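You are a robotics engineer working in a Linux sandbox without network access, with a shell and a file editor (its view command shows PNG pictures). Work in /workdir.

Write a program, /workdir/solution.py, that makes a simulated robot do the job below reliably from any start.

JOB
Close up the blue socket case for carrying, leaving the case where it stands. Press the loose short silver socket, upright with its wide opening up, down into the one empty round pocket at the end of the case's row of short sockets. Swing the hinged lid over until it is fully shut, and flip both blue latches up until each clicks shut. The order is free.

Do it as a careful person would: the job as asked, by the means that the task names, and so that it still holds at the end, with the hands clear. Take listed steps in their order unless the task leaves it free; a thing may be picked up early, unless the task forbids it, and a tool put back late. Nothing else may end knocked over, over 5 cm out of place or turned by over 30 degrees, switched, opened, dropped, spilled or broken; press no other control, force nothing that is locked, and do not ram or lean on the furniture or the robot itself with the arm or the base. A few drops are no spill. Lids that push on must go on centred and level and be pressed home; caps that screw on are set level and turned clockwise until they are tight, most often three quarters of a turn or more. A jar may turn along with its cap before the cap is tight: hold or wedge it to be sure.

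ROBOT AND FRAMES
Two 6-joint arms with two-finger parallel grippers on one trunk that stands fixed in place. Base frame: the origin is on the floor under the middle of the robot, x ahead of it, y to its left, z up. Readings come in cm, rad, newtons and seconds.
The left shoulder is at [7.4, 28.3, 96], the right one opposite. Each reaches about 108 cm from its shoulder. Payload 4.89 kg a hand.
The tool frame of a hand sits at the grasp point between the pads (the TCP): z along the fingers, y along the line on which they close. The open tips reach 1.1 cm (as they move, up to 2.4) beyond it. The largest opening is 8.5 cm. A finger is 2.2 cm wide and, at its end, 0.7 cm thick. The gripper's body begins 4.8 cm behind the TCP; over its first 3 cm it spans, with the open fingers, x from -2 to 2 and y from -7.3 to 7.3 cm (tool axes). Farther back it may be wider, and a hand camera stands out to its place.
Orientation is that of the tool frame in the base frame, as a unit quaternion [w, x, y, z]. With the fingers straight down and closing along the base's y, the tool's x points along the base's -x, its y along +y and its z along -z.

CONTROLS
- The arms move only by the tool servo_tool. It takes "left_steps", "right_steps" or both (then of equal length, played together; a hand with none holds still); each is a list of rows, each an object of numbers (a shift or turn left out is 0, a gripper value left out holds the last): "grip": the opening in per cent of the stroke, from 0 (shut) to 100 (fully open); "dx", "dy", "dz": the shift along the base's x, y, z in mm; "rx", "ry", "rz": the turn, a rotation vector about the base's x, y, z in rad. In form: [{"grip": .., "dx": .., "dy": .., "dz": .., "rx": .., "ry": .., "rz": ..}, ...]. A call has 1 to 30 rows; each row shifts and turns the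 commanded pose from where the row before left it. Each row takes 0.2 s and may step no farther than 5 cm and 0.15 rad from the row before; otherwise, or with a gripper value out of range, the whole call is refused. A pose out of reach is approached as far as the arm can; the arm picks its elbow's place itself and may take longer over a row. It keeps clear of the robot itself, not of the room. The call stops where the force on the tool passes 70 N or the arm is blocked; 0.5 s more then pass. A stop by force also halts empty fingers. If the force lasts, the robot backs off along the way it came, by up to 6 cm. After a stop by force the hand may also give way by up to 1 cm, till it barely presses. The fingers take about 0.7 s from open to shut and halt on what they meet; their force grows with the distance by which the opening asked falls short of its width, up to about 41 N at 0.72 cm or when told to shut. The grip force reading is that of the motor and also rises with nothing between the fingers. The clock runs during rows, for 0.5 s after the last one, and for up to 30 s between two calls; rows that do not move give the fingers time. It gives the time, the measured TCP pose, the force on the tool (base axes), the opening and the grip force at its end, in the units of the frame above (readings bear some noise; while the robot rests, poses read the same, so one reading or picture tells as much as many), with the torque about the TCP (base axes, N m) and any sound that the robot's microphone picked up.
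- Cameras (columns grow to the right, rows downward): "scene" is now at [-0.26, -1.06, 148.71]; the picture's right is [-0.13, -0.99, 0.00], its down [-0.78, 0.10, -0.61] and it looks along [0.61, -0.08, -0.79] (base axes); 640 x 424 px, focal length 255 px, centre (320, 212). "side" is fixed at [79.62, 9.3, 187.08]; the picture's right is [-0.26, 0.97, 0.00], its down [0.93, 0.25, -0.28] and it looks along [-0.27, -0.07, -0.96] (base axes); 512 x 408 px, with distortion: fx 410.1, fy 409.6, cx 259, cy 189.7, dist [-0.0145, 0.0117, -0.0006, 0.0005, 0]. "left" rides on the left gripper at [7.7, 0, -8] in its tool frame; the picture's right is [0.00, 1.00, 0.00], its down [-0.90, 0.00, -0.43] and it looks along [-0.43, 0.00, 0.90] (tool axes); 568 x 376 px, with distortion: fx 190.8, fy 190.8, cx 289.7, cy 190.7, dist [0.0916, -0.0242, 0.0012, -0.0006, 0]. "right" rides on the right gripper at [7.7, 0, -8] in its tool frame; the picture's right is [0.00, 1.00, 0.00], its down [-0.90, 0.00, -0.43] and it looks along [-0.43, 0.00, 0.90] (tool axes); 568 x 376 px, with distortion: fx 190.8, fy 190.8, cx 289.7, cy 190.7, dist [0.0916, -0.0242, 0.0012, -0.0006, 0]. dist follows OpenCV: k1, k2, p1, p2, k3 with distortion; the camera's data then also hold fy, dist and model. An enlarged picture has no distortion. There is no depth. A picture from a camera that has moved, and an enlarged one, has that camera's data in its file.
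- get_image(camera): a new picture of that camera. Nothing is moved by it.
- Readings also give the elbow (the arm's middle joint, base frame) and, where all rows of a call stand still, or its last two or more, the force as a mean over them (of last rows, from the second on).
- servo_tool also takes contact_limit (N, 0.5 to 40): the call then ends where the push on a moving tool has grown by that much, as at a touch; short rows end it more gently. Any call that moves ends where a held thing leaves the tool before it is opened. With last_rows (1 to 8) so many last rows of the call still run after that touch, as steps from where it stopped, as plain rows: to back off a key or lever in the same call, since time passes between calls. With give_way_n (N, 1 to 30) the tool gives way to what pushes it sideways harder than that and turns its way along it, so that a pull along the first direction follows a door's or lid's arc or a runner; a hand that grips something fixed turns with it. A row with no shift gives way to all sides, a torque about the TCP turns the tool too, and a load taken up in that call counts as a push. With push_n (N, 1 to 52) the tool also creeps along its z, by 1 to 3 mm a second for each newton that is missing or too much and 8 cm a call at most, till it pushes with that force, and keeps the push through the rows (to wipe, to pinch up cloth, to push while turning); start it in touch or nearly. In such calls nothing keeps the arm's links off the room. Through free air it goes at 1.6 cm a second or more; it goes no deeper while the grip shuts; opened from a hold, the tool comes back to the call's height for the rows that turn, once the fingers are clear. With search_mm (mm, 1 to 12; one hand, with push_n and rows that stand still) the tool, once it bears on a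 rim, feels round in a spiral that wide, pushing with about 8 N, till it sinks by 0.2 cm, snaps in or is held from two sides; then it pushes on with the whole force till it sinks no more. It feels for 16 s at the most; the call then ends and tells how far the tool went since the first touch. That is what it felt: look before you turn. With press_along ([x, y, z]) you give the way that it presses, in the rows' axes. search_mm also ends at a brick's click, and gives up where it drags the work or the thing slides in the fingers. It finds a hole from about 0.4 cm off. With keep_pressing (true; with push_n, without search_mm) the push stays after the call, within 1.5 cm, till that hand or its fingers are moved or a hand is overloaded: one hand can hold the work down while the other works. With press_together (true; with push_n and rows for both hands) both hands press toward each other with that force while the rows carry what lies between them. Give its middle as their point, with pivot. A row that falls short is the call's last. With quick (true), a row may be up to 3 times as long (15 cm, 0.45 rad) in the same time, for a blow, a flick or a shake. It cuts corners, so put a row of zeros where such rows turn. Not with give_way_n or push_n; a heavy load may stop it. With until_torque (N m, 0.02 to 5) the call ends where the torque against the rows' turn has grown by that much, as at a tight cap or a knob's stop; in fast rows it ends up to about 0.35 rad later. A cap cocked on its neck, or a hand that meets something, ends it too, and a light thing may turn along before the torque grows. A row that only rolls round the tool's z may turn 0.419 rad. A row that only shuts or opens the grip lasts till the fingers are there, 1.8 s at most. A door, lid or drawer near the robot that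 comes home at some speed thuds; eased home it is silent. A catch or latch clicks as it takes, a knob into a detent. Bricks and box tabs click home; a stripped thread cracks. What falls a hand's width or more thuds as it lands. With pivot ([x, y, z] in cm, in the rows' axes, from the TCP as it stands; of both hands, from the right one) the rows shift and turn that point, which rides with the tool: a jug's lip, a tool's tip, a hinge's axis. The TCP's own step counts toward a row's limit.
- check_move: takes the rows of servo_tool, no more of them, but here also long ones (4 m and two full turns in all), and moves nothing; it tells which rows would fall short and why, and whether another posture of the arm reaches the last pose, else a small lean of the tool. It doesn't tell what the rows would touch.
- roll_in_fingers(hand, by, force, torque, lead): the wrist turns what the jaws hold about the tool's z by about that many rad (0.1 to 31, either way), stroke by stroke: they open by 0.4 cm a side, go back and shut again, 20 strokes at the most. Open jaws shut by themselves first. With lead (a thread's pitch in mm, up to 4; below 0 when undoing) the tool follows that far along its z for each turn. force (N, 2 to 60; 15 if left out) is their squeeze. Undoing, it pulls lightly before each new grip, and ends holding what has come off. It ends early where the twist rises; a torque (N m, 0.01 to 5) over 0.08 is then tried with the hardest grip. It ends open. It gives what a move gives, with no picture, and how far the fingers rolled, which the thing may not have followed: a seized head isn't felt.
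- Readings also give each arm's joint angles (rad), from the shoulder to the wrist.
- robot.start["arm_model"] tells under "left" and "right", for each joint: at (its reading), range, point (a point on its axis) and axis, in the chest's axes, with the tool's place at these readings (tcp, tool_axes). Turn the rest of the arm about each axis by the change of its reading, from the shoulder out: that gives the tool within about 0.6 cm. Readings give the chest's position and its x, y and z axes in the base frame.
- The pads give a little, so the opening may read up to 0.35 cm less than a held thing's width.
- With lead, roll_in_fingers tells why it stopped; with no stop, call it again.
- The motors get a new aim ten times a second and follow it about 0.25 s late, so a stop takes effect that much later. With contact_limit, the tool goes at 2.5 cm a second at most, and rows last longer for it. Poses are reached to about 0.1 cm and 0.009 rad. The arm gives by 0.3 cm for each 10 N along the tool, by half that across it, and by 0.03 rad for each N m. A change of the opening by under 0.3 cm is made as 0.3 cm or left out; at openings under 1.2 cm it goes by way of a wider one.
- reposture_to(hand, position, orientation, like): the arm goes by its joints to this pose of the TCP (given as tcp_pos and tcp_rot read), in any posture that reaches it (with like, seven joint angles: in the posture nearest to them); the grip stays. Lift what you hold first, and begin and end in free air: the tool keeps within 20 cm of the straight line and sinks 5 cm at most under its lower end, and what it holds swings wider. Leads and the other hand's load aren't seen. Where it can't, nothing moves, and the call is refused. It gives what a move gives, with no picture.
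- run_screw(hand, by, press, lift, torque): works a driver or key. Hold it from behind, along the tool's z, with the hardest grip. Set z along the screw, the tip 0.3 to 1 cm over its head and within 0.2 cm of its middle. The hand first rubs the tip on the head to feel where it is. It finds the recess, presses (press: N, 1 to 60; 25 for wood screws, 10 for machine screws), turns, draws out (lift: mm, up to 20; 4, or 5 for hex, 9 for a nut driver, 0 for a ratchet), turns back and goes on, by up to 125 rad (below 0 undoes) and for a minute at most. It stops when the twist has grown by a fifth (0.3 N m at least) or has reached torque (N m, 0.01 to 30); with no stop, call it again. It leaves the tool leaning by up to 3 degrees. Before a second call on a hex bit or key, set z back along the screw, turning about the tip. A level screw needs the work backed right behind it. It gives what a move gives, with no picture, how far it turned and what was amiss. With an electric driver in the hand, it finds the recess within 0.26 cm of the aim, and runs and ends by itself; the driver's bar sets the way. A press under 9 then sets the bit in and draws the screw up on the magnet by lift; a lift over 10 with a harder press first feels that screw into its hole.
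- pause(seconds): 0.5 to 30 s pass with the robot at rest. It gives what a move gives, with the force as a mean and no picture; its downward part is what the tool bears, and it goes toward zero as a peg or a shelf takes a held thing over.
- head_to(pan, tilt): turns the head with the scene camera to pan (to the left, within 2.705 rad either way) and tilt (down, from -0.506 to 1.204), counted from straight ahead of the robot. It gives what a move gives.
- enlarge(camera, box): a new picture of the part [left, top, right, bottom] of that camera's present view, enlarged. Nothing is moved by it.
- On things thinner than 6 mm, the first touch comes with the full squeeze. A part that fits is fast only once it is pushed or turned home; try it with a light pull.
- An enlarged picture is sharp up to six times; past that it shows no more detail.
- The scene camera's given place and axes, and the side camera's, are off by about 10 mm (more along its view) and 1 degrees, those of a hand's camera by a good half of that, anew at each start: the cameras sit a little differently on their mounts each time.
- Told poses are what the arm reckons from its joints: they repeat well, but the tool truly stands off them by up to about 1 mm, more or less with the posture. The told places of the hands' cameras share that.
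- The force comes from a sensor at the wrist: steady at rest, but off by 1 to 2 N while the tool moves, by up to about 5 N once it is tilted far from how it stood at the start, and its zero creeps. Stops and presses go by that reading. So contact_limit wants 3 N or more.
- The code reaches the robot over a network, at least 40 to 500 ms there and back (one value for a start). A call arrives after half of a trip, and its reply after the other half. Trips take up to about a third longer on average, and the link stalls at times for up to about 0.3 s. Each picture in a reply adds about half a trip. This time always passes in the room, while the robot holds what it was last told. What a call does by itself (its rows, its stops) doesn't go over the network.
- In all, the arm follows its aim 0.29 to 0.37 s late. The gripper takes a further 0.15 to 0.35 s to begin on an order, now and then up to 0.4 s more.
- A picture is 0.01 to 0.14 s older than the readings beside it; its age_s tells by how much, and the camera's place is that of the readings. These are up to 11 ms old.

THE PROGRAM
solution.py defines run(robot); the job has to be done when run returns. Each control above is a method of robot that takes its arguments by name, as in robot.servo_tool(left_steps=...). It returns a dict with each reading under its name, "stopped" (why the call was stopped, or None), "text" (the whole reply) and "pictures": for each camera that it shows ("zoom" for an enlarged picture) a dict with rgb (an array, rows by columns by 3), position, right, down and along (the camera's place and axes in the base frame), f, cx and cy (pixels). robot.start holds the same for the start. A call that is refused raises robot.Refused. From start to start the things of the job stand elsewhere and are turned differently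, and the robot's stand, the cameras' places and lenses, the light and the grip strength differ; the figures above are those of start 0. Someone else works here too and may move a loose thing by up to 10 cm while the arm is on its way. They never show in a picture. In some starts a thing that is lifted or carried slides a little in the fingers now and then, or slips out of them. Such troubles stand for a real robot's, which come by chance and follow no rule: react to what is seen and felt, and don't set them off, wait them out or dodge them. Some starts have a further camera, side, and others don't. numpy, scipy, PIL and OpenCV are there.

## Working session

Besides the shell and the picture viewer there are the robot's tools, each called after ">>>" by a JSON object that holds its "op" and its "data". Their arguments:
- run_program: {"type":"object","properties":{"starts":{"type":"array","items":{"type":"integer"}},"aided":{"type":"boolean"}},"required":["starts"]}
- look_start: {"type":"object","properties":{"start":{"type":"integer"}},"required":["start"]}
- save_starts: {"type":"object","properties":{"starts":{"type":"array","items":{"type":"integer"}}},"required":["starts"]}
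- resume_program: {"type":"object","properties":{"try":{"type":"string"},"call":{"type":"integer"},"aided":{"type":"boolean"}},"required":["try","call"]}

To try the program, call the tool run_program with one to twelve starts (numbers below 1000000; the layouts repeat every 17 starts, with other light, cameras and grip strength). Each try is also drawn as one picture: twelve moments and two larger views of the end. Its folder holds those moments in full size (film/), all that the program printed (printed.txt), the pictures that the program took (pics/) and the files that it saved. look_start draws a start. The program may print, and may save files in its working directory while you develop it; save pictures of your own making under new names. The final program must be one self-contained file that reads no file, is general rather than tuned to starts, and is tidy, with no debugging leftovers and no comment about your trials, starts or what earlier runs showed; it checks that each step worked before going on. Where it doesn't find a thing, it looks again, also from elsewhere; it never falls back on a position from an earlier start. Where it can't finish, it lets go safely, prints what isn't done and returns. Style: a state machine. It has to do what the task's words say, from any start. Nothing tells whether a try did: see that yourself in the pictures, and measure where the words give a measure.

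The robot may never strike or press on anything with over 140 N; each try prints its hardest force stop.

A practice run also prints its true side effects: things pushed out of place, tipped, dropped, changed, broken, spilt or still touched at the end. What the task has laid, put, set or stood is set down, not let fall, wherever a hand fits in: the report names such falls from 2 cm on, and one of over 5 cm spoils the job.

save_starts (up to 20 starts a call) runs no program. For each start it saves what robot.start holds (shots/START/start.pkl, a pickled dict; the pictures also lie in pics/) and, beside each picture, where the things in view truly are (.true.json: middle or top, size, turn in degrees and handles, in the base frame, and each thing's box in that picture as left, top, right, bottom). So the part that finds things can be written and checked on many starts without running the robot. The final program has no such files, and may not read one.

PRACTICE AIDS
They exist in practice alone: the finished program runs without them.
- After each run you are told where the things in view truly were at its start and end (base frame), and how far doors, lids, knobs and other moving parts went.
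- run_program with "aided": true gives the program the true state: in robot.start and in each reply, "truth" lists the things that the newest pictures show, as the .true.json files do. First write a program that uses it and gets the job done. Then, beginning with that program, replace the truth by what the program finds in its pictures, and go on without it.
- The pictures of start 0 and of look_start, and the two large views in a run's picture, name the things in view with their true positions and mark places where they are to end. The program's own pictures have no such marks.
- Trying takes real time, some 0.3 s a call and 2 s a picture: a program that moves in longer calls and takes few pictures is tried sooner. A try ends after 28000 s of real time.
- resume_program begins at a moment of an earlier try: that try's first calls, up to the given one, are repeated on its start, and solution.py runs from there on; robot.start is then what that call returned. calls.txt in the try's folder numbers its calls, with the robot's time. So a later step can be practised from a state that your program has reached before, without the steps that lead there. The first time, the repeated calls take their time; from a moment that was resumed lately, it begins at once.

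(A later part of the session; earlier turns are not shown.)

View /workdir/tmp/a.png

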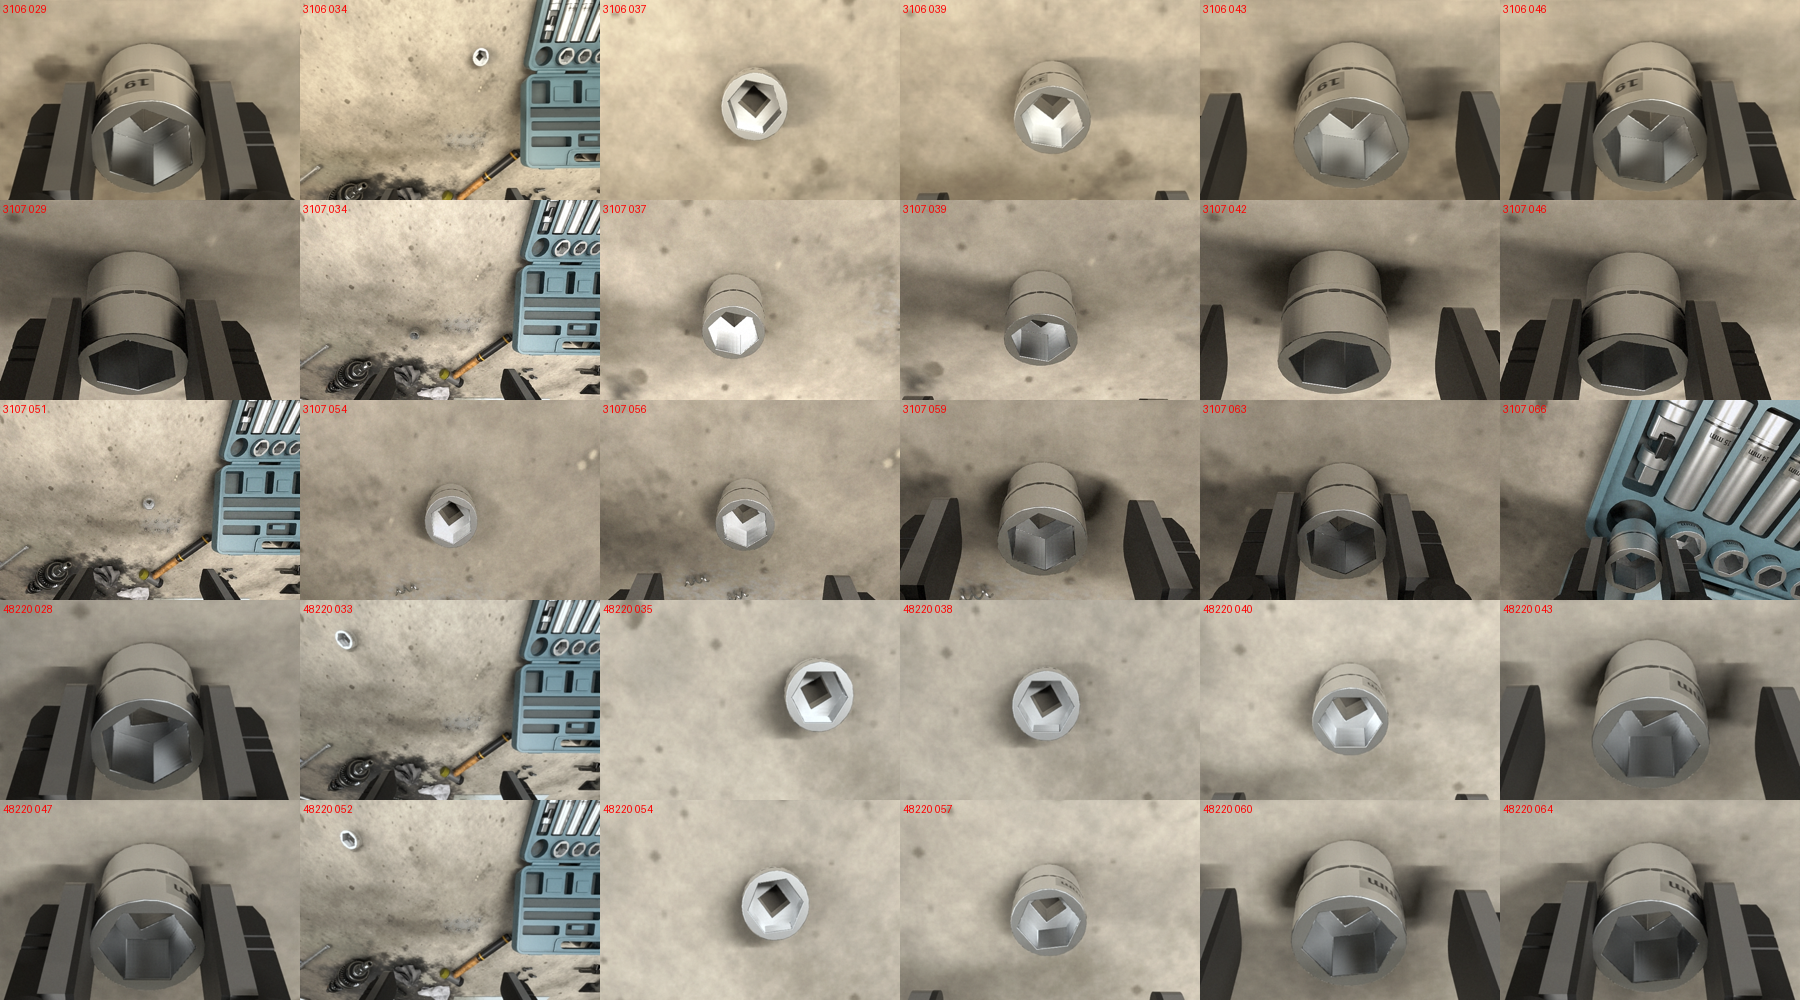

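View /workdir/runs/045_start48222/film.png

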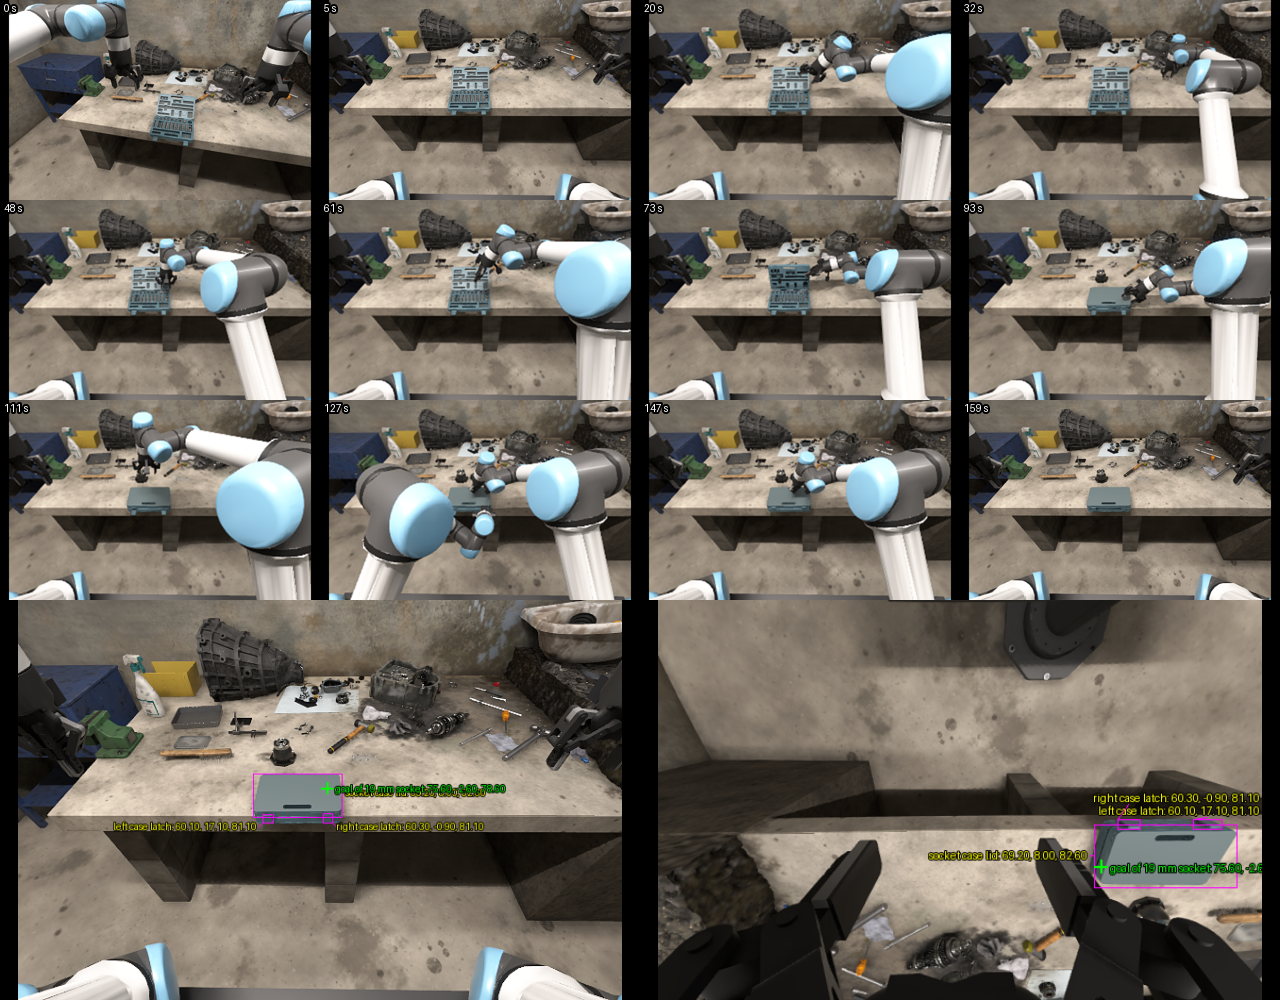

